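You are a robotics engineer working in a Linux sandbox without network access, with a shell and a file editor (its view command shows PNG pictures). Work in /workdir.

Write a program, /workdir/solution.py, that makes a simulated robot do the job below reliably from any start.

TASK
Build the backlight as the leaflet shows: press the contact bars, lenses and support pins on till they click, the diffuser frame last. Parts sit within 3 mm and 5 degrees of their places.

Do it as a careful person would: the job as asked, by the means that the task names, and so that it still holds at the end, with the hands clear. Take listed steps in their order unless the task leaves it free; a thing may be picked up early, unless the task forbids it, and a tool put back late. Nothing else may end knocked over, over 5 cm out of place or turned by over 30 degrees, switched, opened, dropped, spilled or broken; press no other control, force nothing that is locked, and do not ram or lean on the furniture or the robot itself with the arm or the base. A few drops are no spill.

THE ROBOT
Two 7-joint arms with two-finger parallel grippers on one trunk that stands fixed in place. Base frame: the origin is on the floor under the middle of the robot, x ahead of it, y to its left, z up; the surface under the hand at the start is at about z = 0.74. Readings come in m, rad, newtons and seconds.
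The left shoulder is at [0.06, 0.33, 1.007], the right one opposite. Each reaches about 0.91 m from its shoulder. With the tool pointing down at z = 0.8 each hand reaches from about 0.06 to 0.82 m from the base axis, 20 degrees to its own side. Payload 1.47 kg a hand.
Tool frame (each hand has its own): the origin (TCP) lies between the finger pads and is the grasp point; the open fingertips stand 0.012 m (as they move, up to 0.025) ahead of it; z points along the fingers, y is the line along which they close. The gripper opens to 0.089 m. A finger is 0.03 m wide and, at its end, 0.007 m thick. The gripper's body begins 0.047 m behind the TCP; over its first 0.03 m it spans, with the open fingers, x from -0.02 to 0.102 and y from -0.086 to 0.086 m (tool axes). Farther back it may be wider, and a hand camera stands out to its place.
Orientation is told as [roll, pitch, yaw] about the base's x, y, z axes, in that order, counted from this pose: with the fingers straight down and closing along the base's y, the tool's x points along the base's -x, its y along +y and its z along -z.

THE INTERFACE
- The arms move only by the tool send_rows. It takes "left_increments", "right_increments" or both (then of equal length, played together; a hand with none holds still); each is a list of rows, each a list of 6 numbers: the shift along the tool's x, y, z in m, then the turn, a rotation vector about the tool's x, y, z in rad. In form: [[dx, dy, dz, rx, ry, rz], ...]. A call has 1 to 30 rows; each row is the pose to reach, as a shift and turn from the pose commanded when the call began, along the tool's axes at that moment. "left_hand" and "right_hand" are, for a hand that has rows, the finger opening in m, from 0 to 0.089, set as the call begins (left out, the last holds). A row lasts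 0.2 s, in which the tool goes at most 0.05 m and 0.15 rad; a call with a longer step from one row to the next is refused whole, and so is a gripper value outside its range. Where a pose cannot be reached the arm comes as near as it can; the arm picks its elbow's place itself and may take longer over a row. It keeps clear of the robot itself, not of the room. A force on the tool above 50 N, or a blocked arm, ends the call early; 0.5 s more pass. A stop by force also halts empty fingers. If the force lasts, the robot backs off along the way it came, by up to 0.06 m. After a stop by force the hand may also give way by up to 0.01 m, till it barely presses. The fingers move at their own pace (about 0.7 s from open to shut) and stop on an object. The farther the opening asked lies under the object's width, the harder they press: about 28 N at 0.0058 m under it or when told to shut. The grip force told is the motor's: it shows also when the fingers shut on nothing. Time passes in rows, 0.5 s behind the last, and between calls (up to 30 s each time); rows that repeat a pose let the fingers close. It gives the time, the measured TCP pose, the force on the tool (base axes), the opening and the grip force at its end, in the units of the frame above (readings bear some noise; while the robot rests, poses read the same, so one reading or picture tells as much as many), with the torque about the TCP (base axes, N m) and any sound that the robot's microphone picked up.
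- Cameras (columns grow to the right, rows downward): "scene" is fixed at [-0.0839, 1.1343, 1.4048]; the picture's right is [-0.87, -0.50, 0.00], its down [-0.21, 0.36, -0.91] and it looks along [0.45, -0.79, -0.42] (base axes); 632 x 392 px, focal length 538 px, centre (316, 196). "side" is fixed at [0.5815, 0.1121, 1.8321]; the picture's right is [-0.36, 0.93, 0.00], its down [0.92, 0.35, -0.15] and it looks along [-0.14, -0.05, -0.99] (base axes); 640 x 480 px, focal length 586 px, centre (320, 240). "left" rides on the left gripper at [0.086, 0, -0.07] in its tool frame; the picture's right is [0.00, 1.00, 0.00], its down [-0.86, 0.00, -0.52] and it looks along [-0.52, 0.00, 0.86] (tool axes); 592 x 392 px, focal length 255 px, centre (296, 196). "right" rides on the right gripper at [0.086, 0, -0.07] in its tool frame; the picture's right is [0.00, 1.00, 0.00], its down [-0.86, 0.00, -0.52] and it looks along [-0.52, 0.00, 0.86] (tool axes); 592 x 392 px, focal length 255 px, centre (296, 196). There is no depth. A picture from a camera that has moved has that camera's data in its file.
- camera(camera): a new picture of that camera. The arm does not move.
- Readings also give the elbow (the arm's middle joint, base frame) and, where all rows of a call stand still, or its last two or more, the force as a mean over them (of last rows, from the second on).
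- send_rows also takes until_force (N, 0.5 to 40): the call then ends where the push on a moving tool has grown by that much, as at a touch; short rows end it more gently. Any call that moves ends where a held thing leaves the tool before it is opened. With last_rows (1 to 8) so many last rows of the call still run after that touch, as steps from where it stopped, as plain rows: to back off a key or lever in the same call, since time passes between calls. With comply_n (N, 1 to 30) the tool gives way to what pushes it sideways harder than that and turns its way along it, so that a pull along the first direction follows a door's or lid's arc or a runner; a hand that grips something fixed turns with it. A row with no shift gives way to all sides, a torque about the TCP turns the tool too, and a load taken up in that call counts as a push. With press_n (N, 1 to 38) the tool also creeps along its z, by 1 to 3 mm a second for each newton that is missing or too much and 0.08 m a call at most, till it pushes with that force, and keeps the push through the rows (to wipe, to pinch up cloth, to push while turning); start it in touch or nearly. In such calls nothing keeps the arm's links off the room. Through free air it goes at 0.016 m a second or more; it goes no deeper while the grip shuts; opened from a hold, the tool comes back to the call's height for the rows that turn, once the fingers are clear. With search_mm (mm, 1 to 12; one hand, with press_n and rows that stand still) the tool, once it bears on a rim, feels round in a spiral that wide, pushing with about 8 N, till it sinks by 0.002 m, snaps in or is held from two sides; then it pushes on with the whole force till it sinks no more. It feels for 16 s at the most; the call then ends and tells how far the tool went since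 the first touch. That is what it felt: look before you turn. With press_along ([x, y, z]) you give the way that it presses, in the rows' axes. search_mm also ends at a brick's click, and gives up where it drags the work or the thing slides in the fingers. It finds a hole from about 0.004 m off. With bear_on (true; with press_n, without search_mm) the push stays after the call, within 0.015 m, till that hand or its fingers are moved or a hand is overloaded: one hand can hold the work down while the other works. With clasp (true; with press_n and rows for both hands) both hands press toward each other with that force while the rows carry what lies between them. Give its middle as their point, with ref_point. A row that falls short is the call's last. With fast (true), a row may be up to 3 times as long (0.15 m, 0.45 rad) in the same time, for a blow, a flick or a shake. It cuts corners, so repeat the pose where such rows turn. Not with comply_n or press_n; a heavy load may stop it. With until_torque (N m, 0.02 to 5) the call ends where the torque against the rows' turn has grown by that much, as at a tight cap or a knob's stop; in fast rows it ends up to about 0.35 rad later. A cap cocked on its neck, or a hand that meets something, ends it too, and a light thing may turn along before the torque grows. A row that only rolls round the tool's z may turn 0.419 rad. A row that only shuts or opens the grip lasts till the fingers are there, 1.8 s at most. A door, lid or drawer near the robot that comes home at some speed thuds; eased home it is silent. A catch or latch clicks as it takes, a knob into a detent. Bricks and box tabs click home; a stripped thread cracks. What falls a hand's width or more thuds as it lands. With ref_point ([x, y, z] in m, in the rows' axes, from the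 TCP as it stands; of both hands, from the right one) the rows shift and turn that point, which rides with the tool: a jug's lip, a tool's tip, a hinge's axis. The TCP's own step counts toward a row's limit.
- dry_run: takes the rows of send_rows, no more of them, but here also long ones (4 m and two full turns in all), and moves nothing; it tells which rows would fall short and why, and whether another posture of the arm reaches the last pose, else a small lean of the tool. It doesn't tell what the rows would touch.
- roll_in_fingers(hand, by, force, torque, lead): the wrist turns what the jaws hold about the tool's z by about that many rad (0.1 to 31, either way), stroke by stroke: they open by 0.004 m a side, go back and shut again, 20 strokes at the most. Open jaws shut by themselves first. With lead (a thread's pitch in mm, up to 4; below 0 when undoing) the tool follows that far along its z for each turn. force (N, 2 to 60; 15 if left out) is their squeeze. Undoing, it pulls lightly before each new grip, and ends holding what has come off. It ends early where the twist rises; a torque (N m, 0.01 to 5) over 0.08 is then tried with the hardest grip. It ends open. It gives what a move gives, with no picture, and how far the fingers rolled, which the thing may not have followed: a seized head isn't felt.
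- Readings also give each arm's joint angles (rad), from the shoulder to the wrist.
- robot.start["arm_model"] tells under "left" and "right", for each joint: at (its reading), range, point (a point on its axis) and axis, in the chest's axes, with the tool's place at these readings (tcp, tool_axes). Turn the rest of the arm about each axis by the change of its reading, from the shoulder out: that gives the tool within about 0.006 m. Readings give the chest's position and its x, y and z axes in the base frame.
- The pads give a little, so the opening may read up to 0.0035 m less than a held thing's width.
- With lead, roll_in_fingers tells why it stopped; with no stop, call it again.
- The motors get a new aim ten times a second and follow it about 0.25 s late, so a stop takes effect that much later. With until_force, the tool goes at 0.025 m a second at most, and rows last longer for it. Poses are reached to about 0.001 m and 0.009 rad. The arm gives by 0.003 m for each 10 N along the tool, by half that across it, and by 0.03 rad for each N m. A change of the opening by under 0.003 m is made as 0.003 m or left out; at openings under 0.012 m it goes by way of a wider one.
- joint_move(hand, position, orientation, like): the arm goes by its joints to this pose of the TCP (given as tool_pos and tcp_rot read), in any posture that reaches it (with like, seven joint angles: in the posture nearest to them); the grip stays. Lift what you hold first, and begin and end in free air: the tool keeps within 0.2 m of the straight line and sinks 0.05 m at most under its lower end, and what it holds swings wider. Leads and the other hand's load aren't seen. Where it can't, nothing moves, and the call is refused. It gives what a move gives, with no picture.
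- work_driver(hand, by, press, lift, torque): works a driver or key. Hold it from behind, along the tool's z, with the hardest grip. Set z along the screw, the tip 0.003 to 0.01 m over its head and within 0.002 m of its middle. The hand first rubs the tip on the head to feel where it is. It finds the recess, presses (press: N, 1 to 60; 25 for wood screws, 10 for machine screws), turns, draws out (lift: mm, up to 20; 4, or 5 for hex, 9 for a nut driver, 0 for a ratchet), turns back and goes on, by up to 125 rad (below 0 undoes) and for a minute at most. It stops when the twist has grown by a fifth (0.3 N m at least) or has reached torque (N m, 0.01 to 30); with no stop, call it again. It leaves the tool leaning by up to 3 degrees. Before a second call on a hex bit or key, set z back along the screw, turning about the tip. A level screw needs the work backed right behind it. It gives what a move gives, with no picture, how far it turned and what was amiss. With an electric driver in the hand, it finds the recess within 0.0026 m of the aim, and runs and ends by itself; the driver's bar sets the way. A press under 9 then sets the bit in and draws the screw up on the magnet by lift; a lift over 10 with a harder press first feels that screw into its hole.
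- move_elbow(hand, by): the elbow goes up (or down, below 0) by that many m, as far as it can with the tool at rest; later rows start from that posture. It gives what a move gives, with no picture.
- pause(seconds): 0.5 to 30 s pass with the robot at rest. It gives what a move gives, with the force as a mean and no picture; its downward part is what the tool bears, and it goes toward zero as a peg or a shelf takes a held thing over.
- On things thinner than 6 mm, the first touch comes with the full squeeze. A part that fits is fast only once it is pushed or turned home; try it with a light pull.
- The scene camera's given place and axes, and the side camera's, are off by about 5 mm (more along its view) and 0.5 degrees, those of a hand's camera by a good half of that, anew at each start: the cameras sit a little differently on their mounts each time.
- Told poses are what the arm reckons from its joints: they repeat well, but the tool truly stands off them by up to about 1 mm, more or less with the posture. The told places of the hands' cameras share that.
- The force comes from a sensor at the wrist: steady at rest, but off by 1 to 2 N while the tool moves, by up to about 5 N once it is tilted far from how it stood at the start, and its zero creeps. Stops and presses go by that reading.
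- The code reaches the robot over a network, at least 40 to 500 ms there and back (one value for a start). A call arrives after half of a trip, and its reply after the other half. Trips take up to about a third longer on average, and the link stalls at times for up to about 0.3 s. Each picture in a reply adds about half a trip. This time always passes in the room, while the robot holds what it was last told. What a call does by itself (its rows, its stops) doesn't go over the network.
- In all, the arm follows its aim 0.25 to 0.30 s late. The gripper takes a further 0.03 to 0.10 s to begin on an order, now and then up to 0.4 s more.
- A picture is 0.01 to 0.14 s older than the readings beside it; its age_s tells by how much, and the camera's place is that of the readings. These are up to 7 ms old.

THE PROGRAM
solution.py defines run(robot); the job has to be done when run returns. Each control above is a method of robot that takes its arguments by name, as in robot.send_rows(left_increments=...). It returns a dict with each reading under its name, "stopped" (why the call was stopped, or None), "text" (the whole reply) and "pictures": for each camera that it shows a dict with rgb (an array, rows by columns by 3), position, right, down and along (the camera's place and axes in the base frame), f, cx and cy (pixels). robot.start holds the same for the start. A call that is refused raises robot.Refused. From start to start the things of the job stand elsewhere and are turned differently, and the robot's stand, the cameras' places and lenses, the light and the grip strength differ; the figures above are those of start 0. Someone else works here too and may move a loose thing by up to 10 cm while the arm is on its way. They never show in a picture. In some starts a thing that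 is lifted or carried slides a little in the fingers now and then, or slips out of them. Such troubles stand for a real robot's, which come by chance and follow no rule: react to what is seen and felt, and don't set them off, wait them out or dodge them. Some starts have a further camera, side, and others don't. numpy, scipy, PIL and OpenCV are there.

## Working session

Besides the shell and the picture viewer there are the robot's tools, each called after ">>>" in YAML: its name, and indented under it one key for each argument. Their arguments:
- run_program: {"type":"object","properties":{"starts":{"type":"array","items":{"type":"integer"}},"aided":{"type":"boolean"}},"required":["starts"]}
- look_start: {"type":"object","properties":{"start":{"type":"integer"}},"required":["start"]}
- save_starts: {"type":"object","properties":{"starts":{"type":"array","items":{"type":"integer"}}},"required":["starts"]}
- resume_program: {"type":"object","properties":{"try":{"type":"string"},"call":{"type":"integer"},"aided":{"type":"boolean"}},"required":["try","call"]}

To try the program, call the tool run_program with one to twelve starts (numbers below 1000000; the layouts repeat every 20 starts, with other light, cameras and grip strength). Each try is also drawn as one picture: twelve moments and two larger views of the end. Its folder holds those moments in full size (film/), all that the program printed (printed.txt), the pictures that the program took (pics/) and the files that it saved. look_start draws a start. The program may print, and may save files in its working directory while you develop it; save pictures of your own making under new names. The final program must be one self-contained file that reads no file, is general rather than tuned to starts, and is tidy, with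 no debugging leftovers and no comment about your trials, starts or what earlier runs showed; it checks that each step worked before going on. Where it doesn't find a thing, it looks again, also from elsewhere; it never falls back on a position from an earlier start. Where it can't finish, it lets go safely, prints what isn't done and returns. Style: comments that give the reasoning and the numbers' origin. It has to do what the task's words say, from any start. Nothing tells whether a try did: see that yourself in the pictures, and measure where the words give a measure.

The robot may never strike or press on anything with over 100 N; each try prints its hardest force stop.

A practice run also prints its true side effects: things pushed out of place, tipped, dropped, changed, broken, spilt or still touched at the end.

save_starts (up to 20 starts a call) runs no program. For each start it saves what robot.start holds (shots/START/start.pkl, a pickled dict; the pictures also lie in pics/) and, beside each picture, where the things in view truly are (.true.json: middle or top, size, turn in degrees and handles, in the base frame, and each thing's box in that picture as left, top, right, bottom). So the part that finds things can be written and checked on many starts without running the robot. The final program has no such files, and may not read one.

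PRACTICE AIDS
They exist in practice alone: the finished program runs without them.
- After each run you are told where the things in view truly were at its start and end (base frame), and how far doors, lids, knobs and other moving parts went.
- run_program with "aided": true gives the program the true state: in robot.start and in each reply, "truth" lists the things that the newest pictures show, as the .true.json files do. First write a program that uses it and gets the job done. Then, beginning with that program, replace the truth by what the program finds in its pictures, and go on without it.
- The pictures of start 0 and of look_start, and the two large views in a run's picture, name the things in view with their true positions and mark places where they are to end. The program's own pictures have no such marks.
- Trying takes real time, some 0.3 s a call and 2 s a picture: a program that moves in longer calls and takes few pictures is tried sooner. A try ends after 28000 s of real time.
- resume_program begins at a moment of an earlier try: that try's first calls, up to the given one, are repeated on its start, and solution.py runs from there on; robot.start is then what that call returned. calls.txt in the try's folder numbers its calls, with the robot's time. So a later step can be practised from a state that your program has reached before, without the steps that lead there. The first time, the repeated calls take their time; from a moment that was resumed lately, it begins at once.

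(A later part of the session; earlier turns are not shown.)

>>> run_program:
  starts: [121,122,127,130]
  aided: true

```text
start 121: the program ran to its end; ended at 677 s after 266 calls; force stops 0; side effects: none; picture: runs/021_start121/film.png
truly, at the start (base frame, m): led strip middle [0.306, 0.005, 0.761], turned -90.0 degrees; led strip middle [0.354, 0.005, 0.761], turned -90.0 degrees; led lens middle [0.473, -0.195, 0.754], turned -90.0 degrees; led lens middle [0.473, -0.25, 0.754], turned -90.0 degrees; led lens middle [0.6, -0.276, 0.744], turned 52.0 degrees; led lens middle [0.352, -0.152, 0.754], turned 115.0 degrees; led lens middle [0.578, -0.389, 0.744], turned -131.0 degrees; led lens middle [0.528, -0.305, 0.754], turned -90.0 degrees; support pin middle [0.403, -0.21, 0.759], turned -90.0 degrees; contact bar middle [0.356, 0.399, 0.755], turned -81.0 degrees; support pin middle [0.314, -0.274, 0.757], turned 68.0 degrees; contact bar middle [0.329, 0.232, 0.755], turned 98.0 degrees; diffuser frame middle [0.504, 0.341, 0.761], turned -91.0 degrees; backlight pan middle [0.473, 0.005, 0.764], turned -90.0 degrees; backlight work board middle [0.428, 0.025, 0.766], turned -90.0 degrees; backlight leaflet middle [0.726, 0.032, 0.873], turned -87.0 degrees
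truly, at the end (base frame, m): led strip middle [0.425, 0.005, 0.759], turned -90.0 degrees; led strip middle [0.42, 0.006, 0.756], turned -90.0 degrees; led lens middle [0.473, -0.195, 0.754], turned -90.0 degrees; led lens middle [0.473, -0.25, 0.754], turned -90.0 degrees; led lens middle [0.6, -0.276, 0.744], turned 52.0 degrees; led lens middle [0.352, -0.152, 0.754], turned 115.0 degrees; led lens middle [0.578, -0.389, 0.744], turned -131.0 degrees; led lens middle [0.528, -0.305, 0.754], turned -90.0 degrees; support pin middle [0.403, -0.21, 0.759], turned -90.0 degrees; contact bar middle [0.356, 0.399, 0.755], turned -81.0 degrees; support pin middle [0.316, -0.275, 0.757], turned -35.0 degrees; contact bar middle [0.329, 0.232, 0.755], turned 98.0 degrees; diffuser frame middle [0.504, 0.341, 0.761], turned -91.0 degrees
[46 p12 98s] DROP strip [436.6, 5.2, 815.0] t0 h-0.1 rel [-37.0, 0.0, 65.0]
[88 p21 198s] DROP strip [351.7, 4.8, 814.6] t0 h0.2 rel [-122.0, -0.0, 65.0]
[119 p27 262s] DROP strip [433.5, 4.7, 814.4] t0 h0.5 rel [-40.0, -0.0, 64.0]
[263 p63 659s] GiveUp no LED strip is to be found
[266 p63 677s] Not fitted: 2 x LED strip, 2 x contact bar, 6 x lens, 2 x support pin, 1 x diffuser frame.

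start 122: the program ran to its end; ended at 341 s after 144 calls; force stops 0; side effects: none; picture: runs/021_start122/film.png
truly, at the start (base frame, m): led strip middle [0.356, -0.045, 0.761], turned -90.0 degrees; led strip middle [0.404, -0.045, 0.761], turned -90.0 degrees; led lens middle [0.523, -0.245, 0.754], turned -90.0 degrees; led lens middle [0.523, -0.3, 0.754], turned -90.0 degrees; led lens middle [0.724, -0.373, 0.744], turned 62.0 degrees; led lens middle [0.377, -0.177, 0.754], turned 36.0 degrees; led lens middle [0.337, -0.286, 0.754], turned -161.0 degrees; led lens middle [0.578, -0.355, 0.754], turned -90.0 degrees; support pin middle [0.453, -0.26, 0.759], turned -90.0 degrees; contact bar middle [0.38, 0.275, 0.755], turned -90.0 degrees; support pin middle [0.605, -0.457, 0.747], turned 60.0 degrees; contact bar middle [0.35, 0.163, 0.755], turned -90.0 degrees; diffuser frame middle [0.533, 0.243, 0.761], turned -90.0 degrees; backlight work board middle [0.478, -0.025, 0.766], turned -90.0 degrees; backlight pan middle [0.523, -0.045, 0.764], turned -90.0 degrees; backlight leaflet middle [0.778, -0.017, 0.873], turned -88.0 degrees
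truly, at the end (base frame, m): led strip middle [0.475, -0.044, 0.756], turned -90.0 degrees; led strip middle [0.436, -0.044, 0.752], turned -90.0 degrees; led lens middle [0.523, -0.245, 0.754], turned -90.0 degrees; led lens middle [0.523, -0.3, 0.754], turned -90.0 degrees; led lens middle [0.724, -0.373, 0.744], turned 62.0 degrees; led lens middle [0.377, -0.177, 0.754], turned 36.0 degrees; led lens middle [0.337, -0.286, 0.754], turned -161.0 degrees; led lens middle [0.578, -0.355, 0.754], turned -90.0 degrees; support pin middle [0.453, -0.26, 0.759], turned -90.0 degrees; contact bar middle [0.38, 0.275, 0.755], turned -90.0 degrees; support pin middle [0.605, -0.457, 0.747], turned 60.0 degrees; contact bar middle [0.35, 0.163, 0.755], turned -90.0 degrees; diffuser frame middle [0.533, 0.243, 0.761], turned -90.0 degrees
[48 p12 104s] DROP strip [435.7, -44.7, 814.8] t0 h0.1 rel [-87.0, 0.0, 65.0]
[77 p19 167s] Setback no grip fits the LED strip where it lies
[93 p22 211s] DROP strip [476.0, -44.7, 815.3] t0 h-0.2 rel [-47.0, 0.0, 66.0]
[109 p26 245s] Setback no grip fits the LED strip where it lies
[117 p28 265s] Setback no grip fits the LED strip where it lies
[125 p30 285s] Setback no grip fits the LED strip where it lies
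[133 p32 304s] Setback no grip fits the LED strip where it lies
[141 p34 324s] Setback no grip fits the LED strip where it lies
[141 p34 324s] GiveUp rounds
[144 p34 341s] Not fitted: 2 x LED strip, 2 x contact bar, 6 x lens, 2 x support pin, 1 x diffuser frame.

start 127: the program ran to its end; ended at 455 s after 182 calls; force stops 0; side effects: none; picture: runs/021_start127/film.png
truly, at the start (base frame, m): led strip middle [0.456, 0.005, 0.761], turned -90.0 degrees; led strip middle [0.504, 0.005, 0.761], turned -90.0 degrees; led lens middle [0.623, -0.195, 0.754], turned -90.0 degrees; led lens middle [0.623, -0.25, 0.754], turned -90.0 degrees; led lens middle [0.714, -0.293, 0.754], turned -101.0 degrees; led lens middle [0.458, -0.22, 0.754], turned 95.0 degrees; led lens middle [0.462, -0.257, 0.754], turned 27.0 degrees; led lens middle [0.678, -0.305, 0.754], turned -90.0 degrees; support pin middle [0.553, -0.21, 0.759], turned -90.0 degrees; contact bar middle [0.48, 0.325, 0.755], turned -90.0 degrees; support pin middle [0.503, -0.28, 0.757], turned -63.0 degrees; contact bar middle [0.481, 0.224, 0.755], turned -91.0 degrees; diffuser frame middle [0.633, 0.293, 0.761], turned -90.0 degrees; backlight work board middle [0.578, 0.025, 0.766], turned -90.0 degrees; backlight pan middle [0.623, 0.005, 0.764], turned -90.0 degrees
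truly, at the end (base frame, m): led strip middle [0.541, 0.005, 0.752], turned -90.0 degrees; led strip middle [0.576, 0.005, 0.759], turned -90.0 degrees; led lens middle [0.623, -0.195, 0.754], turned -90.0 degrees; led lens middle [0.623, -0.25, 0.754], turned -90.0 degrees; led lens middle [0.714, -0.293, 0.754], turned -101.0 degrees; led lens middle [0.458, -0.22, 0.754], turned 95.0 degrees; led lens middle [0.462, -0.257, 0.754], turned 27.0 degrees; led lens middle [0.678, -0.305, 0.754], turned -90.0 degrees; support pin middle [0.553, -0.21, 0.759], turned -90.0 degrees; contact bar middle [0.48, 0.325, 0.755], turned -90.0 degrees; support pin middle [0.504, -0.28, 0.757], turned 26.0 degrees; contact bar middle [0.481, 0.224, 0.755], turned -91.0 degrees; diffuser frame middle [0.633, 0.293, 0.761], turned -90.0 degrees
[50 p12 107s] DROP strip [580.2, 5.5, 815.3] t0 h0.0 rel [-43.0, -0.0, 66.0]
[101 p22 225s] DROP strip [541.0, 5.4, 814.9] t0 h0.0 rel [-82.0, -0.0, 65.0]
[130 p29 296s] Setback no grip fits the LED strip where it lies
[138 p31 319s] Setback no grip fits the LED strip where it lies
[154 p35 366s] Setback no grip fits the LED strip where it lies
[162 p37 390s] Setback no grip fits the LED strip where it lies
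[170 p39 412s] Setback no grip fits the LED strip where it lies
[178 p41 434s] Setback no grip fits the LED strip where it lies
[178 p41 434s] GiveUp rounds
[181 p41 455s] Not fitted: 2 x LED strip, 2 x contact bar, 6 x lens, 2 x support pin, 1 x diffuser frame.

start 130: the program ran to its end; ended at 830 s after 335 calls; force stops 0; side effects: none; picture: runs/021_start130/film.png
truly, at the start (base frame, m): led strip middle [0.306, -0.095, 0.761], turned -90.0 degrees; led strip middle [0.354, -0.095, 0.761], turned -90.0 degrees; led lens middle [0.473, -0.295, 0.754], turned -90.0 degrees; led lens middle [0.473, -0.35, 0.754], turned -90.0 degrees; led lens middle [0.341, -0.389, 0.754], turned -138.0 degrees; led lens middle [0.437, -0.289, 0.754], turned -34.0 degrees; led lens middle [0.564, -0.375, 0.754], turned 180.0 degrees; led lens middle [0.528, -0.405, 0.754], turned -90.0 degrees; support pin middle [0.403, -0.31, 0.759], turned -90.0 degrees; contact bar middle [0.33, 0.225, 0.755], turned -90.0 degrees; support pin middle [0.403, -0.38, 0.759], turned -90.0 degrees; contact bar middle [0.33, 0.155, 0.755], turned -90.0 degrees; diffuser frame middle [0.483, 0.193, 0.761], turned -90.0 degrees; backlight work board middle [0.428, -0.075, 0.766], turned -90.0 degrees; backlight pan middle [0.473, -0.095, 0.764], turned -90.0 degrees; backlight leaflet middle [0.739, -0.012, 0.873], turned -81.0 degrees
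truly, at the end (base frame, m): led strip middle [0.447, -0.095, 0.763], turned -90.0 degrees; led strip middle [0.49, -0.094, 0.756], turned -90.0 degrees; led lens middle [0.473, -0.295, 0.754], turned -90.0 degrees; led lens middle [0.473, -0.35, 0.754], turned -90.0 degrees; led lens middle [0.341, -0.389, 0.754], turned -138.0 degrees; led lens middle [0.437, -0.289, 0.754], turned -34.0 degrees; led lens middle [0.564, -0.375, 0.754], turned 180.0 degrees; led lens middle [0.528, -0.405, 0.754], turned -90.0 degrees; support pin middle [0.403, -0.31, 0.759], turned -90.0 degrees; contact bar middle [0.33, 0.225, 0.755], turned -90.0 degrees; support pin middle [0.403, -0.38, 0.759], turned -90.0 degrees; contact bar middle [0.33, 0.155, 0.755], turned -90.0 degrees; diffuser frame middle [0.483, 0.193, 0.761], turned -90.0 degrees; backlight pan middle [0.473, -0.095, 0.764], turned -90.0 degrees; backlight work board middle [0.428, -0.075, 0.766], turned -90.0 degrees
[50 p12 115s] DROP strip [478.4, -94.8, 814.5] t0 h0.1 rel [5.0, -0.0, 65.0]
[98 p20 218s] DROP strip [442.3, -94.0, 814.6] t0 h-0.2 rel [-31.0, 0.0, 65.0]
[172 p35 338s] Setback something lies on the LED strip's seat
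[332 p77 812s] GiveUp no LED strip is to be found
[334 p77 830s] Not fitted: 2 x LED strip, 2 x contact bar, 6 x lens, 2 x support pin, 1 x diffuser frame.
```

```bash
cd /workdir; ls; ls parts dev runs | head -120; wc -l parts/*
```

```text
dev
lst.py
parts
pics
runs
shots
solution.py
start0
dev:
base.py
build.sh
cal1.py
cal3.npy
calls.py
crops.py
d1.py
drop.py
ed.py
held.py
lab.py
lg.sh
meas.py
mont.py
mount.py
mount26.npy
mount29.npy
mount3.npy
mount32.npy
mount37.npy
off.py
pan26.npy
pan29.npy
pan32.npy
pan37.npy
resume.py
show.py
stats.py
t1.py
t10.py
t11.py
t12.py
t13.py
t14.py
t15.py
t16.py
t2.py
t20.py
t21.py
t22.py
t23.py
t24.py
t25.py
t26.py
t3.py
t30.py
t31.py
t32.py
t33.py
t34.py
t4.py
t5.py
t6.py
t7.py
t8.py
t9.py
tail.py
v1.py
x1.py
x2.py
x3.py
x4.py
zoom.py

parts:
00_head.py
10_geometry.py
20_shapes.py
30_vision.py
40_scene.py
50_arm.py
60_plans.py
70_job.py

runs:
002_start3
003_start3
004_start3
005_start3
006_start26
006_start29
006_start32
006_start37
007_start3
008_start29
009_start29
010_start29
011_start23
011_start30
012_start29
013_start29
014_start21
014_start23
014_start30
015_start41
015_start45
015_start46
015_start49
015_start52
015_start55
015_start57
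015_start59
016_start41
016_start43
016_start50
017_start61
017_start66
018_start61
019_start60
019_start62
019_start64
019_start69
019_start72
019_start86
020_start103
020_start105
020_start109
020_start112
020_start114
    21 parts/00_head.py
   137 parts/10_geometry.py
   231 parts/20_shapes.py
   221 parts/30_vision.py
   528 parts/40_scene.py
   322 parts/50_arm.py
   307 parts/60_plans.py
   493 parts/70_job.py
  2260 total
```

```bash
cd /workdir; cat parts/00_head* parts/10_geometry* parts/20_shapes*
```

```text
"""Builds the backlight of the leaflet: LED strips, contact bars, lenses, pins, frame.

Every place comes from the hand cameras: a model of a thing's edges is fitted to the pictures.
The pan and the strips first serve as a target to calibrate those cameras. For each seat the
program then finds a loose part, looks at it closely, plans a grip that clears everything
near, measures how the part sits in the fingers, lowers it by touch and presses till it
clicks. A part that lies on its side or back is first stood up on a free patch of the board.

Lengths are metres, but the sizes in the shapes are millimetres. These sizes were measured on
the parts in calibrated pictures; those of the hand are from the robot's description.
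"""
import heapq
import itertools
import re
from collections import Counter, deque
from types import SimpleNamespace

import cv2
import numpy as np
from scipy.spatial import ConvexHull
from scipy.spatial.transform import Rotation


# ---------------------------------------------------------------- geometry

MM = 0.001
UP = np.array([0.0, 0.0, 1.0])


def turn(vector):
    """Rotation matrix of a rotation vector."""
    return cv2.Rodrigues(np.array(vector, float))[0]


def rotation_vector(axes):
    return Rotation.from_matrix(axes).as_rotvec()


def pose(place=(0, 0, 0), axes=np.eye(3)):
    """4 x 4 matrix of a frame that stands at `place` with these axes."""
    frame = np.eye(4)
    frame[:3, :3], frame[:3, 3] = axes, place
    return frame


def carry(frame, points):
    """Points given in `frame`, in the frame's parent."""
    return np.asarray(points) @ frame[:3, :3].T + frame[:3, 3]


def inverse(frame):
    return pose(-frame[:3, :3].T @ frame[:3, 3], frame[:3, :3].T)


def shifted(frame, shift):
    return pose(frame[:3, 3] + shift, frame[:3, :3])


def pivot(point, vector):
    """The motion that turns everything about this point."""
    return pose(point, turn(vector)) @ pose(-point)


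def twisted(frame, twist):
    """The frame shifted by twist[:3] and turned about its own origin by twist[3:]."""
    return pose(frame[:3, 3] + twist[:3], turn(twist[3:]) @ frame[:3, :3])


def twist_between(start, end):
    """The twist that takes one frame to another."""
    return np.r_[end[:3, 3] - start[:3, 3], rotation_vector(end[:3, :3] @ start[:3, :3].T)]


def unit(vectors):
    vectors = np.asarray(vectors, float)
    return vectors / np.maximum(np.linalg.norm(vectors, axis=-1, keepdims=True), 1e-12)


def angle_between(a, b):
    return float(np.arccos(np.clip(unit(a) @ unit(b), -1, 1)))


def swing(start, end):
    """Rotation vector of the shortest turn that takes one direction to another."""
    axis = np.cross(start, end)
    if np.linalg.norm(axis) < 1e-9:
        axis = np.cross(start, [0.6, 0.8, 0.0])
    return unit(axis) * angle_between(start, end)


def heading(vector):
    return float(np.arctan2(vector[1], vector[0]))


def distance(a, b):
    """Distance between the origins of two frames."""
    return float(np.linalg.norm(a[:3, 3] - b[:3, 3]))


def grid(*ranges):
    """All combinations of the given coordinates, one a row."""
    return np.stack(np.meshgrid(*ranges, indexing="ij"), -1).reshape(-1, len(ranges))


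class Boxes:
    """Oriented boxes: what hides things from a camera and what a hand must miss."""

    def __init__(self, groups):
        """groups: pairs of a frame and its boxes, each box [low corner, high corner]."""
        groups = [(frame, boxes) for frame, boxes in groups if len(boxes)]
        self.axes = np.concatenate([np.tile(f[:3, :3], (len(b), 1, 1)) for f, b in groups])
        self.middles = np.concatenate([carry(f, b.mean(1)) for f, b in groups])
        self.halves = np.concatenate([(b[:, 1] - b[:, 0]) / 2 for _, b in groups])

    def _local(self, points):
        return (points[None] - self.middles[:, None]) @ self.axes

    def _gaps(self, points):
        beyond = np.abs(self._local(points)) - self.halves[:, None]
        return np.linalg.norm(np.maximum(beyond, 0), axis=2) + np.minimum(beyond.max(2), 0)

    def gaps(self, points):
        """Distance from each point to the nearest box (below 0 inside one)."""
        return self._gaps(points).min(0)

    def room(self, frame, boxes, enough):
        """Least gap to the given boxes of a frame, `enough` at most. The gap of two boxes is the
        widest one along the 15 axes that can part them."""
        other = Boxes([(frame, boxes)])
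        mine, theirs = np.nonzero(self._gaps(other.middles) < np.linalg.norm(other.halves, axis=1) + enough)
        if not len(mine):
            return enough
        a, b = self.axes[mine].transpose(0, 2, 1), other.axes[theirs].transpose(0, 2, 1)
        ways = np.concatenate([a, b, unit(np.cross(a[:, :, None], b[:, None]).reshape(-1, 9, 3))], 1)
        gaps = (np.abs(ways @ (self.middles[mine] - other.middles[theirs])[..., None])
                - np.abs(ways @ self.axes[mine]) @ self.halves[mine, :, None]
                - np.abs(ways @ other.axes[theirs]) @ other.halves[theirs, :, None])
        return min(enough, float(gaps.max(1).min()))

    def _entries(self, starts, ends):
        """For each ray: the share of its length after which it enters a box; infinite if it doesn't."""
        start = self._local(starts)
        run = self._local(ends) - start
        run[np.abs(run) < 1e-9] = 1e-9
        low = (-self.halves[:, None] - start) / run
        high = (self.halves[:, None] - start) / run
        enter, leave = np.minimum(low, high).max(2), np.maximum(low, high).min(2)
        return np.where((enter < leave) & (leave > 0), enter, np.inf).min(0)

    def hide(self, eye, points):
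        """For each point: does a box stand between it and the eye?"""
        # The last 1.5 mm of a ray don't count, or a thing would hide its own edges.
        return self._entries(eye[None], points + 1.5 * MM * unit(eye - points)) < 1

    def tops(self, points):
        """Height of the highest box at each point's place."""
        feet = points * [1, 1, 0]
        return 2 * (1 - np.minimum(self._entries(feet + 2 * UP, feet), 1))


# ---------------------------------------------------------------- shapes

# How an edge looks: its inner side is brighter or darker, it is a thin dark line, or it is
# any change of colour (a part between the fingers is in their shadow).
BRIGHT, DARK, LINE, ANY = 1, -1, 2, 0


def box(xs, ys, zs):
    return np.array([sorted(xs), sorted(ys), sorted(zs)], float).T * MM


def block(half_x, half_y, low, high, x=0, y=0):
    return box((x - half_x, x + half_x), (y - half_y, y + half_y), (low, high))


def walls(half_x, half_y, thick, low, high):
    """The four sides of an open box."""
    return ([box((s * half_x, s * (half_x - thick)), (-half_y, half_y), (low, high)) for s in (1, -1)]
            + [box((-half_x, half_x), (s * half_y, s * (half_y - thick)), (low, high)) for s in (1, -1)])


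def edge_rows(points, tangents, look, facing):
    """Edge samples: point, tangent (inner side on its left), the direction that the camera has
    to be in for the edge to show (zero: any) and its look."""
    return np.column_stack([points * MM, tangents, facing, np.full(len(points), look)])


def wall_facing(tangents, side):
    """side 1: the edge shows with the wall outside it; -1: with the wall inside it; 0: always."""
    return side * np.cross(tangents, UP) - 0.1 * abs(side) * UP


def rectangle(half_x, half_y, z, look, side=0, x=0, y=0, pitch=5):
    corners = np.array([[1, -1], [1, 1], [-1, 1], [-1, -1], [1, -1]]) * [half_x, half_y] + [x, y]
    rows = []
    for a, b in zip(corners, corners[1:]):
        count = max(2, int(np.linalg.norm(b - a) / pitch))
        share = (np.arange(count)[:, None] + 1) / (count + 1)
        tangents = np.tile(np.r_[unit(b - a), 0], (count, 1))
        points = np.column_stack([a + share * (b - a), np.full(count, z)])
        rows.append(edge_rows(points, tangents, look, wall_facing(tangents, side)))
    return np.vstack(rows)


def spokes(count):
    angles = (np.arange(count) + 0.5) * 2 * np.pi / count
    return np.column_stack([np.cos(angles), np.sin(angles), np.zeros(count)])


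def circle(radius, z, look, side=0, x=0, y=0, count=24):
    tangents = np.cross(UP, spokes(count))
    return edge_rows(radius * spokes(count) + [x, y, z], tangents, look, wall_facing(tangents, side))


def revolved(*profile):
    """Corner points of a convex round body from its (radius, height) profile."""
    return np.vstack([radius * spokes(32) + [0, 0, z] for radius, z in profile]) * MM


def corners_of(one_box):
    return grid(*one_box.T)


class Shape:
    """boxes bound it; edges are its fixed edges; hulls are convex pieces whose outline depends
    on the view. A loose part is gripped across its x axis: there it is `width` thick and has a
    straight wall between the heights `wall`. The fingertips may come down to the height `tips`
    without meeting what lies round its seat."""

    def __init__(self, name, boxes, edges=(), hulls=(), look=ANY, width=0, wall=(0, 0), tips=0, round_part=False):
        self.name, self.boxes, self.hulls, self.look = name, np.array(boxes), hulls, look
        self.edges = np.vstack(edges) if len(edges) else np.zeros((0, 10))
        self.width, self.wall, self.tips, self.round = width * MM, np.array(wall) * MM, tips * MM, round_part
        self.corners = np.vstack(hulls if round_part else [corners_of(one) for one in self.boxes])


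# The pan's frame: origin under its middle on the board, x away from the robot, y along it.
RIB_X, POST_Y, LED_PITCH, STUD_Y, RIB_TOP, STRIP_TOP = 33, 83, 48, 24, 10, 12
RAIL_Y, RAIL_XS, RAIL_TOP = 66.5, (-185, -100), 9
BOARD_XS, BOARD_YS, TABLE_TOP = (-205, 115), (-380, 420), -10
SIDES = (1, -1)

PAN = Shape(
    "pan",
    boxes=walls(70, 120, 2.5, 0, 28) + [block(70, 120, 0, 3)]
    + [block(6, 93, 0, RIB_TOP, x=s * RIB_X) for s in SIDES]
    + [block(7.5, 7.5, 0, RIB_TOP, y=s * STUD_Y) for s in SIDES]
    + [block(2, 2, 0, 15, y=s * STUD_Y) for s in SIDES]
    + [block(1.7, 1.7, 0, 23, s * RIB_X, t * POST_Y) for s in SIDES for t in SIDES],
    edges=[rectangle(70, 120, 28, BRIGHT), rectangle(67.5, 117.5, 28, DARK, side=-1)]
    + [rectangle(6, 93, RIB_TOP, BRIGHT, side=1, x=s * RIB_X) for s in SIDES]
    + [circle(7.5, RIB_TOP, BRIGHT, side=1, y=s * STUD_Y) for s in SIDES])

# What is fixed round the pan, in its frame: table, board, the board's two back walls, the
# brackets of the pan's nest and the rails that the strips come on.
BENCH = Shape(
    "bench",
    boxes=[block(900, 900, -60, TABLE_TOP), box(BOARD_XS, BOARD_YS, (TABLE_TOP, 0)),
           box((107, 115), (-380, -200), (TABLE_TOP, 42)), box((107, 115), (240, 420), (TABLE_TOP, 42))]
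    + [box((s * 70, s * 78), (t * 106, t * 128), (0, 8)) for s in SIDES for t in SIDES]
    + [box((s * 56, s * 78), (t * 120, t * 128), (0, 8)) for s in SIDES for t in SIDES]
    + [box(RAIL_XS, (s * RAIL_Y - 3, s * RAIL_Y + 3), (0, RAIL_TOP)) for s in SIDES])

# The room's wall stands 0.26 m to the right of the board; hand and elbow stay 5 cm off it.
ROOM = np.array([box((-900, 900), (-900, -590), (-100, 900))])

# The leaflet's frame: origin in the middle of its lower edge, z out of the page, x up the page.
LEAFLET = Shape("leaflet", boxes=[box((0, 315), (-210, 210), (-200, 0))],
                edges=[rectangle(157, 210, 0, BRIGHT, x=157, pitch=8)])
LEAFLET_SLOPE, LEAFLET_LIP = np.radians(55.7), -3

# A loose part's frame: origin in the middle of its underside, z up when it stands upright.
STRIP = Shape(
    "LED strip", width=18, wall=(0, 2), tips=-3.5, boxes=[block(9, 95, 0, 2)],
    edges=[rectangle(9, 95, 2, BRIGHT)]
    + [circle(8.15, 2, LINE, y=k * LED_PITCH)[np.abs(spokes(24)[:, 0]) < 0.8] for k in (-1, 0, 1)])
BAR = Shape("contact bar", width=16, wall=(0, 11), tips=1.5, boxes=[block(8, 46, 0, 11)],
            hulls=[corners_of(block(8, 46, 0, 11))])
LENS = Shape("lens", width=18, wall=(0, 5.6), tips=1, round_part=True, boxes=[block(9, 9, 0, 9)],
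             hulls=[revolved((9, 0), (9, 5.6), (8, 7.5), (6.4, 8.6), (4, 9))])
PIN = Shape("support pin", width=14, wall=(0, 9), tips=1.5, round_part=True,
            boxes=[block(7, 7, 0, 9), block(3, 3, 9, 17.6)],
            hulls=[revolved((7, 0), (7, 9)), revolved((3.5, 9), (0.7, 17.6))])
DIFFUSER_TOP = 10.5
FRAME = Shape(
    "diffuser frame", width=8, wall=(11, 22), tips=12.5,
    boxes=walls(74, 124, 7.6, 0, 22) + [block(66, 116, 8, DIFFUSER_TOP)],
    edges=[rectangle(74, 124, 22, DARK, side=-1), rectangle(74, 124, 0, DARK, side=1),
           rectangle(66.4, 116.4, 22, BRIGHT, side=1), rectangle(66.4, 116.4, DIFFUSER_TOP, BRIGHT, side=-1)])

# Edges that show while a flat face (given by its normal) is turned to the camera: the crease at
# its rim and, on a bar, the copper stripe and the holes.
FACES = {PIN: [(circle(7, 9, ANY, side=1, count=32), UP), (circle(7, 0, ANY, side=1, count=32), -UP)],
         LENS: [(circle(9, 0, ANY, side=1, count=40), -UP)],
         BAR: [(rectangle(8, 46, 11, ANY, side=1, pitch=3), UP), (rectangle(8, 46, 0, ANY, side=1, pitch=3), -UP),
               (rectangle(2.2, 22.2, 11, BRIGHT, pitch=3), UP)]
         + [(circle(2.6, 11, DARK, y=s * RIB_X, count=12), UP) for s in SIDES]}
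# A lens on its back shows little but its underside: its upright wall is as dark as the board.
LENS_UNDERSIDE = circle(9, 0, BRIGHT, count=40) * [1, 1, 1, -1, -1, -1, 1, 1, 1, 1]


class Thing:
    """A shape at a pose."""

    def __init__(self, shape, frame):
        self.shape, self.frame = shape, frame
        self.seen = False  # whether it has been looked at closely, or only sighted
        self.fresh = False  # whether the robot has just put it there
        self.trouble = 0  # how often no grip was found for it
        self.score = 0  # how well it fitted the picture

    @property
    def middle(self):
        """Middle of its main body (for a pin, without the spike)."""
        return carry(self.frame, self.shape.boxes[0].mean(0) * UP)

    @property
    def axis(self):
        return self.frame[:3, 2]

    @property
    def bottom(self):
        return float(carry(self.frame, self.shape.corners)[:, 2].min())

    @property
    def tilt(self):
        return angle_between(self.axis, UP)

    @property
    def upper(self):
        """Normal of a long part's upper face. A bar can rest on any of its four long faces."""
        side = self.frame[:3, 0]
        return max([self.axis, side, -self.axis, -side][:4 if self.shape is BAR else 1], key=lambda face: face[2])

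    @property
    def solid(self):
        return self.frame, self.shape.boxes

    def spine(self, short=0):
        """Points along a long part's middle line, up to `short` from its ends."""
        return self.middle + np.outer(np.linspace(-1, 1, 31), self.frame[:3, 1]) * (self.shape.corners[:, 1].max() - short)

    def turned(self, vector):
        """A copy that is turned about its middle."""
        return Thing(self.shape, pivot(self.middle, vector) @ self.frame)


def seat(shape, x, y, z, yaw=0):
    return Thing(shape, pose(np.array([x, y, z]) * MM, turn(np.radians(yaw) * UP)))


# The seats in the pan's frame, in the order of the leaflet's steps.
SEATS = ([seat(STRIP, s * RIB_X, 0, RIB_TOP) for s in SIDES]
         + [seat(BAR, 0, s * POST_Y, STRIP_TOP, yaw=90) for s in SIDES]
         + [seat(LENS, s * RIB_X, k * LED_PITCH, STRIP_TOP) for s in SIDES for k in (1, 0, -1)]
         + [seat(PIN, 0, s * STUD_Y, RIB_TOP) for s in SIDES]
         + [seat(FRAME, 0, 0, 20)])


def fingertip(opening):
    """How far the fingertips stand ahead of the TCP: they swing on 55 mm links, from 12 mm
    when open to 25.2 mm at an opening of 18.4 mm."""
    return (25.2 - 55 + np.sqrt(55 ** 2 - (opening / MM / 2 - 9.2) ** 2)) * MM


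def hand_boxes(opening, grow=0):
    """The hand in its tool frame: two steps of each finger first, then knuckles, links, body,
    camera and wrist. `grow` widens the fingers outward, in mm."""
    half, tip = opening / MM / 2, fingertip(opening) / MM
    steps = [(15, 7, tip - 17.5, tip + grow), (15, 11.5, tip - 40, tip - 17.5 + grow),
             (17, 18, tip - 55, tip - 40 + grow), (19, 38, -47, tip - 55 + grow)]
    fingers = [box((-wide - grow, wide + grow), (s * half, s * (half + thick + grow)), (back, front))
               for wide, thick, back, front in steps for s in SIDES]
    return np.array(fingers + [box((-20, 20), (-60, 60), (-77, -47)), box((20, 102), (-25, 25), (-95, -47)),
                               box((-42, 42), (-52, 52), (-150, -77)), block(45, 45, -290, -150)])


def finger_outline(opening):
    """The outline of the open fingers as the hand's own camera sees it, in the tool frame: of
    each finger the pad's far side and end, the tip, and the two steps of its back."""
    lines = [((-13.7, 0, -30), (-13.7, 0, -8)), ((-10, 0, -2.7), (10, 0, -2.7)), ((15, 3, -2.3), (15, 5.5, -2.3)),
             ((15, 7.9, -5), (15, 7.9, -14)), ((15, 9, -23), (15, 9, -33))]
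    rows = []
    for (start, end), side in itertools.product(lines, SIDES):
        points = np.linspace(start, end, 3 + int(np.ptp([start, end], axis=0).max() / 2))
        points = (points + np.array([0, opening / 2, fingertip(opening)]) / MM) * [1, side, 1]
        tangents = np.tile(-side * unit(points[-1] - points[0]), (len(points), 1))
        rows.append(edge_rows(points, tangents, DARK, 0 * points))
    return Shape("fingers", hand_boxes(opening)[:2], rows)
```

```bash
cd /workdir; cat parts/30_vision*
```

```text
# ---------------------------------------------------------------- pictures and edge fits

# Slope of brightness (its share a pixel) from which on an edge counts as clear; the cameras'
# grain makes about a fifth of this.
CLEAR_EDGE = 0.08


def lookup(image, pixels):
    """Values of the image at pixel positions of shape (rows, columns, 2)."""
    pixels = pixels.astype(np.float32)
    return cv2.remap(image, pixels[..., 0], pixels[..., 1], cv2.INTER_LINEAR, borderMode=cv2.BORDER_REPLICATE)


class View:
    """A hand camera's picture, with the camera's pose and the hand as it stood."""

    def __init__(self, picture, tool, mount, opening):
        self.rgb = np.asarray(picture["rgb"], np.float32)
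        self.camera = tool @ mount
        self.focal, self.centre = picture["f"], np.array([picture["cx"], picture["cy"]]) - 0.5
        self.tool, self.hand = tool, (tool, hand_boxes(opening, grow=1.5)[:8])
        self.fingers = Thing(finger_outline(opening), tool)
        smooth = cv2.GaussianBlur(self.rgb, (0, 0), 0.6)
        self.slopes = [cv2.Sobel(smooth, -1, dx, 1 - dx, ksize=1) / 2 for dx in (1, 0)]
        self.grey_slopes = np.dstack([slope.mean(2) for slope in self.slopes])
        self.level = cv2.GaussianBlur(self.rgb.mean(2), (0, 0), 2) + 10

    @property
    def eye(self):
        return self.camera[:3, 3]

    def local(self, points):
        return (points - self.eye) @ self.camera[:3, :3]

    def project(self, points):
        local = self.local(points)
        return self.focal * local[..., :2] / np.maximum(local[..., 2:], 1e-3) + self.centre

    def sees(self, points, cover=()):
        """Which points are in the picture, hidden neither by the hand nor by `cover`."""
        inside = (np.abs(self.project(points) - self.centre) < self.centre - 4).all(1)
        if inside.any():
            inside[inside] = ~Boxes([self.hand, *cover]).hide(self.eye, points[inside])
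        return inside

    def colours(self, points):
        return lookup(self.rgb, self.project(points)[None])[0]

    def outline(self, thing):
        """Edge rows, in the thing's frame, of the outline of its convex pieces."""
        toward = unit(self.eye - thing.frame[:3, 3]) @ thing.frame[:3, :3]
        if thing.shape is LENS and thing.tilt > np.radians(165):
            return [LENS_UNDERSIDE]
        rings = []
        for hull in thing.shape.hulls:
            pixels = self.project(carry(thing.frame, hull)).astype(np.float32)
            order = cv2.convexHull(pixels, clockwise=True, returnPoints=False).ravel()
            order = np.r_[order, order[0]]
            rings.append((hull[order], pixels[order]))
        rows = [rim for rim, face in FACES.get(thing.shape, ()) if toward @ face > 0.25]
        for points, pixels in rings:
            run = np.r_[0, np.cumsum(np.linalg.norm(np.diff(pixels, axis=0), axis=1))]
            at = np.linspace(0, run[-1], int(np.clip(run[-1] / 2, 8, 120)), endpoint=False)
            k = np.searchsorted(run, at, side="right") - 1
            share = ((at - run[k]) / (run[k + 1] - run[k]))[:, None]
            samples = points[k] + share * (points[k + 1] - points[k])
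            ring = edge_rows(samples / MM, unit(points[k + 1] - points[k]), thing.shape.look, 0 * samples)
            for _, other in rings:
                if other is not pixels:
                    spots = self.project(carry(thing.frame, ring[:, :3]))
                    ring = ring[[cv2.pointPolygonTest(other, tuple(spot), True) < -0.3 for spot in spots]]
            rows.append(ring)
        return rows

    def edges(self, thing, cover=(), shaded=False):
        """The thing's edge samples that should show: points, inward picture normals, looks."""
        rows = np.vstack([thing.shape.edges, *self.outline(thing)])
        axes = thing.frame[:3, :3]
        points = carry(thing.frame, rows[:, :3])
        shows = np.sum((rows[:, 6:9] @ axes.T) * (self.eye - points), 1) >= 0
        if thing is not self.fingers:
            shows &= self.sees(points, cover if thing.shape.hulls else [*cover, thing.solid])
        rows, points = rows[shows], points[shows]
        along = unit(self.project(points + 1e-4 * rows[:, 3:6] @ axes.T) - self.project(points))
        return points, along[:, ::-1] * [1, -1], np.full(len(rows), ANY) if shaded else rows[:, 9]

    def response(self, pixels, normals, looks):
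        """How strongly each sample's edge shows at its row of pixel positions, in grey a pixel."""
        normals = normals[:, None].astype(np.float32)

        def across(where, rows):
            return np.sum(lookup(self.grey_slopes, where) * normals[rows], -1)

        strength = np.zeros(pixels.shape[:2], np.float32)
        step, line, either = np.abs(looks) == 1, looks == LINE, looks == ANY
        if step.any():
            strength[step] = looks[step, None] * across(pixels[step], step)
        if line.any():
            strength[line] = (across(pixels[line] + 0.9 * normals[line], line)
                              - across(pixels[line] - 0.9 * normals[line], line)) / 2
        if either.any():
            # A change of colour along the edge belongs to some other edge that crosses it.
            right, down = (lookup(slope, pixels[either]) for slope in self.slopes)
            nx, ny = normals[either][..., :1], normals[either][..., 1:]
            strength[either] = (np.sqrt(np.mean((right * nx + down * ny) ** 2, -1))
                                - 0.7 * np.sqrt(np.mean((right * ny - down * nx) ** 2, -1)))
        return strength

    def match(self, points, normals, looks, reach):
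        """For each sample: how far (px) along its normal the edge lies, and how clear it is."""
        offsets = np.arange(-reach - 0.5, reach + 0.6, 0.5)
        pixels = self.project(points)[:, None]
        profile = self.response(pixels + offsets[:, None] * normals[:, None], normals, looks)
        profile /= lookup(self.level, pixels)
        before, peak, after = profile[:, :-2], profile[:, 1:-1], profile[:, 2:]
        # Of two edges in reach the nearer one wins, unless it is much weaker.
        worth = np.sqrt(np.maximum(peak, 0)) * np.exp(-0.5 * (offsets[1:-1] / reach) ** 2)
        worth[(peak < before) | (peak < after)] = 0
        best = np.arange(len(points)), worth.argmax(1)
        bend = np.minimum(before[best] - 2 * peak[best] + after[best], -1e-9)
        fine = np.clip(0.25 * (before[best] - after[best]) / bend, -0.25, 0.25)
        return offsets[1:-1][best[1]] + fine, np.tanh(peak[best] / CLEAR_EDGE) * (worth[best] > 0)


def support(thing, views, cover=(), shaded=False):
    """The share of the thing's edges that the pictures bear out to within about 0.7 px."""
    found = [np.zeros(0)]
    for view in views:
        points, normals, looks = view.edges(thing, cover, shaded)
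        if len(points):
            offset, clear = view.match(points, normals, looks, 2)
            found.append(clear * np.exp(-0.5 * (offset / 0.7) ** 2))
    found = np.concatenate(found)
    # A few samples fit anything, so they count as if there were 25 at least.
    return float(found.sum() / max(len(found), 25))


def slide(thing, views, shifts, cover=(), shaded=False):
    """How well the thing's edges lie on the pictures' for each of the given shifts."""
    total, count = np.zeros(len(shifts)), 0
    for view in views:
        points, normals, looks = view.edges(thing, cover, shaded)
        if len(points):
            every = slice(None, None, 1 + len(points) // 150)
            pixels = view.project(points[every, None] + shifts)
            strength = view.response(pixels, normals[every], looks[every]) / lookup(view.level, pixels)
            total += np.tanh(np.maximum(strength, 0) / (2 * CLEAR_EDGE)).sum(0)
            count += len(pixels)
    return total / max(count, 25)


def freedom(x=0, y=0, z=0, roll=0, pitch=0, yaw=0, axes=np.eye(3)):
    """The ways that a fit may move a thing, as twists of the size that is to be expected:
    shifts (mm) along and turns (degrees) about the given axes."""
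    sizes = np.r_[np.array([x, y, z]) * MM, np.radians([roll, pitch, yaw])]
    return (np.kron(np.eye(2), axes.T) * sizes[:, None])[sizes > 0]


def fit(loose, views, cover=(), shaded=False, mount_freedom=np.zeros((0, 6)), reaches=(4, 3, 2, 2)):
    """Moves things (pairs of a thing and its freedom) till their edges lie on the pictures'.
    With mount_freedom the camera's mount, shared by the views, is fitted too; the outline of
    the open fingers, whose place is known, then counts as well."""
    ways = [way for _, way in loose] + [mount_freedom]
    ends = np.cumsum([0] + [len(way) for way in ways])
    spans = [slice(a, b) for a, b in zip(ends, ends[1:])]
    frames, cameras = [thing.frame for thing, _ in loose], [view.camera for view in views]
    amounts = np.zeros(ends[-1])
    for reach in reaches:
        rows, misses, weights = [], [], []
        for view in views:
            known = [(view.fingers, freedom(), slice(0))] if len(mount_freedom) else []
            for thing, way, span in [(*pair, span) for pair, span in zip(loose, spans)] + known:
                points, normals, looks = view.edges(thing, cover, shaded)
                if not len(points):
                    continue
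                miss, clear = view.match(points, normals, looks, reach)
                # Change of the picture position along the normal for a shift of the point.
                local = view.local(points)
                slope = np.column_stack([normals, -np.sum(normals * local[:, :2], 1) / local[:, 2]])
                slope *= view.focal / local[:, 2:]
                world = slope @ view.camera[:3, :3].T
                row = np.zeros((len(points), len(amounts)))
                row[:, span] = np.hstack([world, np.cross(points - thing.frame[:3, 3], world)]) @ way.T
                row[:, spans[-1]] = -np.hstack([slope, np.cross(local, slope)]) @ mount_freedom.T
                rows.append(row), misses.append(miss), weights.append(clear)
        if not rows:
            return
        rows, misses, weights = np.vstack(rows), np.concatenate(misses), np.concatenate(weights)
        step = np.zeros(len(amounts))
        for _ in range(4):
            # Cauchy weights drop samples that caught some other edge; neighbouring samples
            # err alike, so each counts as if it were 1 px unsure.
            weight = weights / (1 + ((misses - rows @ step) / (0.25 * reach)) ** 2)
            step = np.linalg.solve(rows.T @ (rows * weight[:, None]) + np.eye(len(step)),
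                                   rows.T @ (weight * misses) - amounts)
        amounts += step
        for (thing, way), span, frame in zip(loose, spans, frames):
            thing.frame = twisted(frame, amounts[span] @ way)
        for view, camera in zip(views, cameras):
            view.camera = camera @ twisted(np.eye(4), amounts[spans[-1]] @ mount_freedom)


def settle(thing, views, span, way, cover=(), shaded=False, heights=(0,)):
    """Looks for the thing within `span` of its pose, fits it there and gives the support."""
    steps = np.linspace(-span, span, 2 * int(np.clip(span / MM, 3, 15)) + 1)
    shifts = grid(steps, steps, heights)
    thing.frame = shifted(thing.frame, shifts[slide(thing, views, shifts, cover, shaded).argmax()])
    fit([(thing, way)], views, cover, shaded)
    return support(thing, views, cover, shaded)


def centre_on_fingers(views):
    """Shifts the views' camera in its mount till the open fingers show where they are. It may
    be off by 5 mm across its view and by twice that along it."""
    across, along = np.arange(-6, 6.1, 1) * MM, np.arange(-12, 12.1, 1) * MM
    shifts = grid(across, across, along)
    scores = sum(slide(view.fingers, [view], -shifts @ view.camera[:3, :3].T) for view in views)
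    for view in views:
        view.camera = view.camera @ pose(shifts[scores.argmax()])
```

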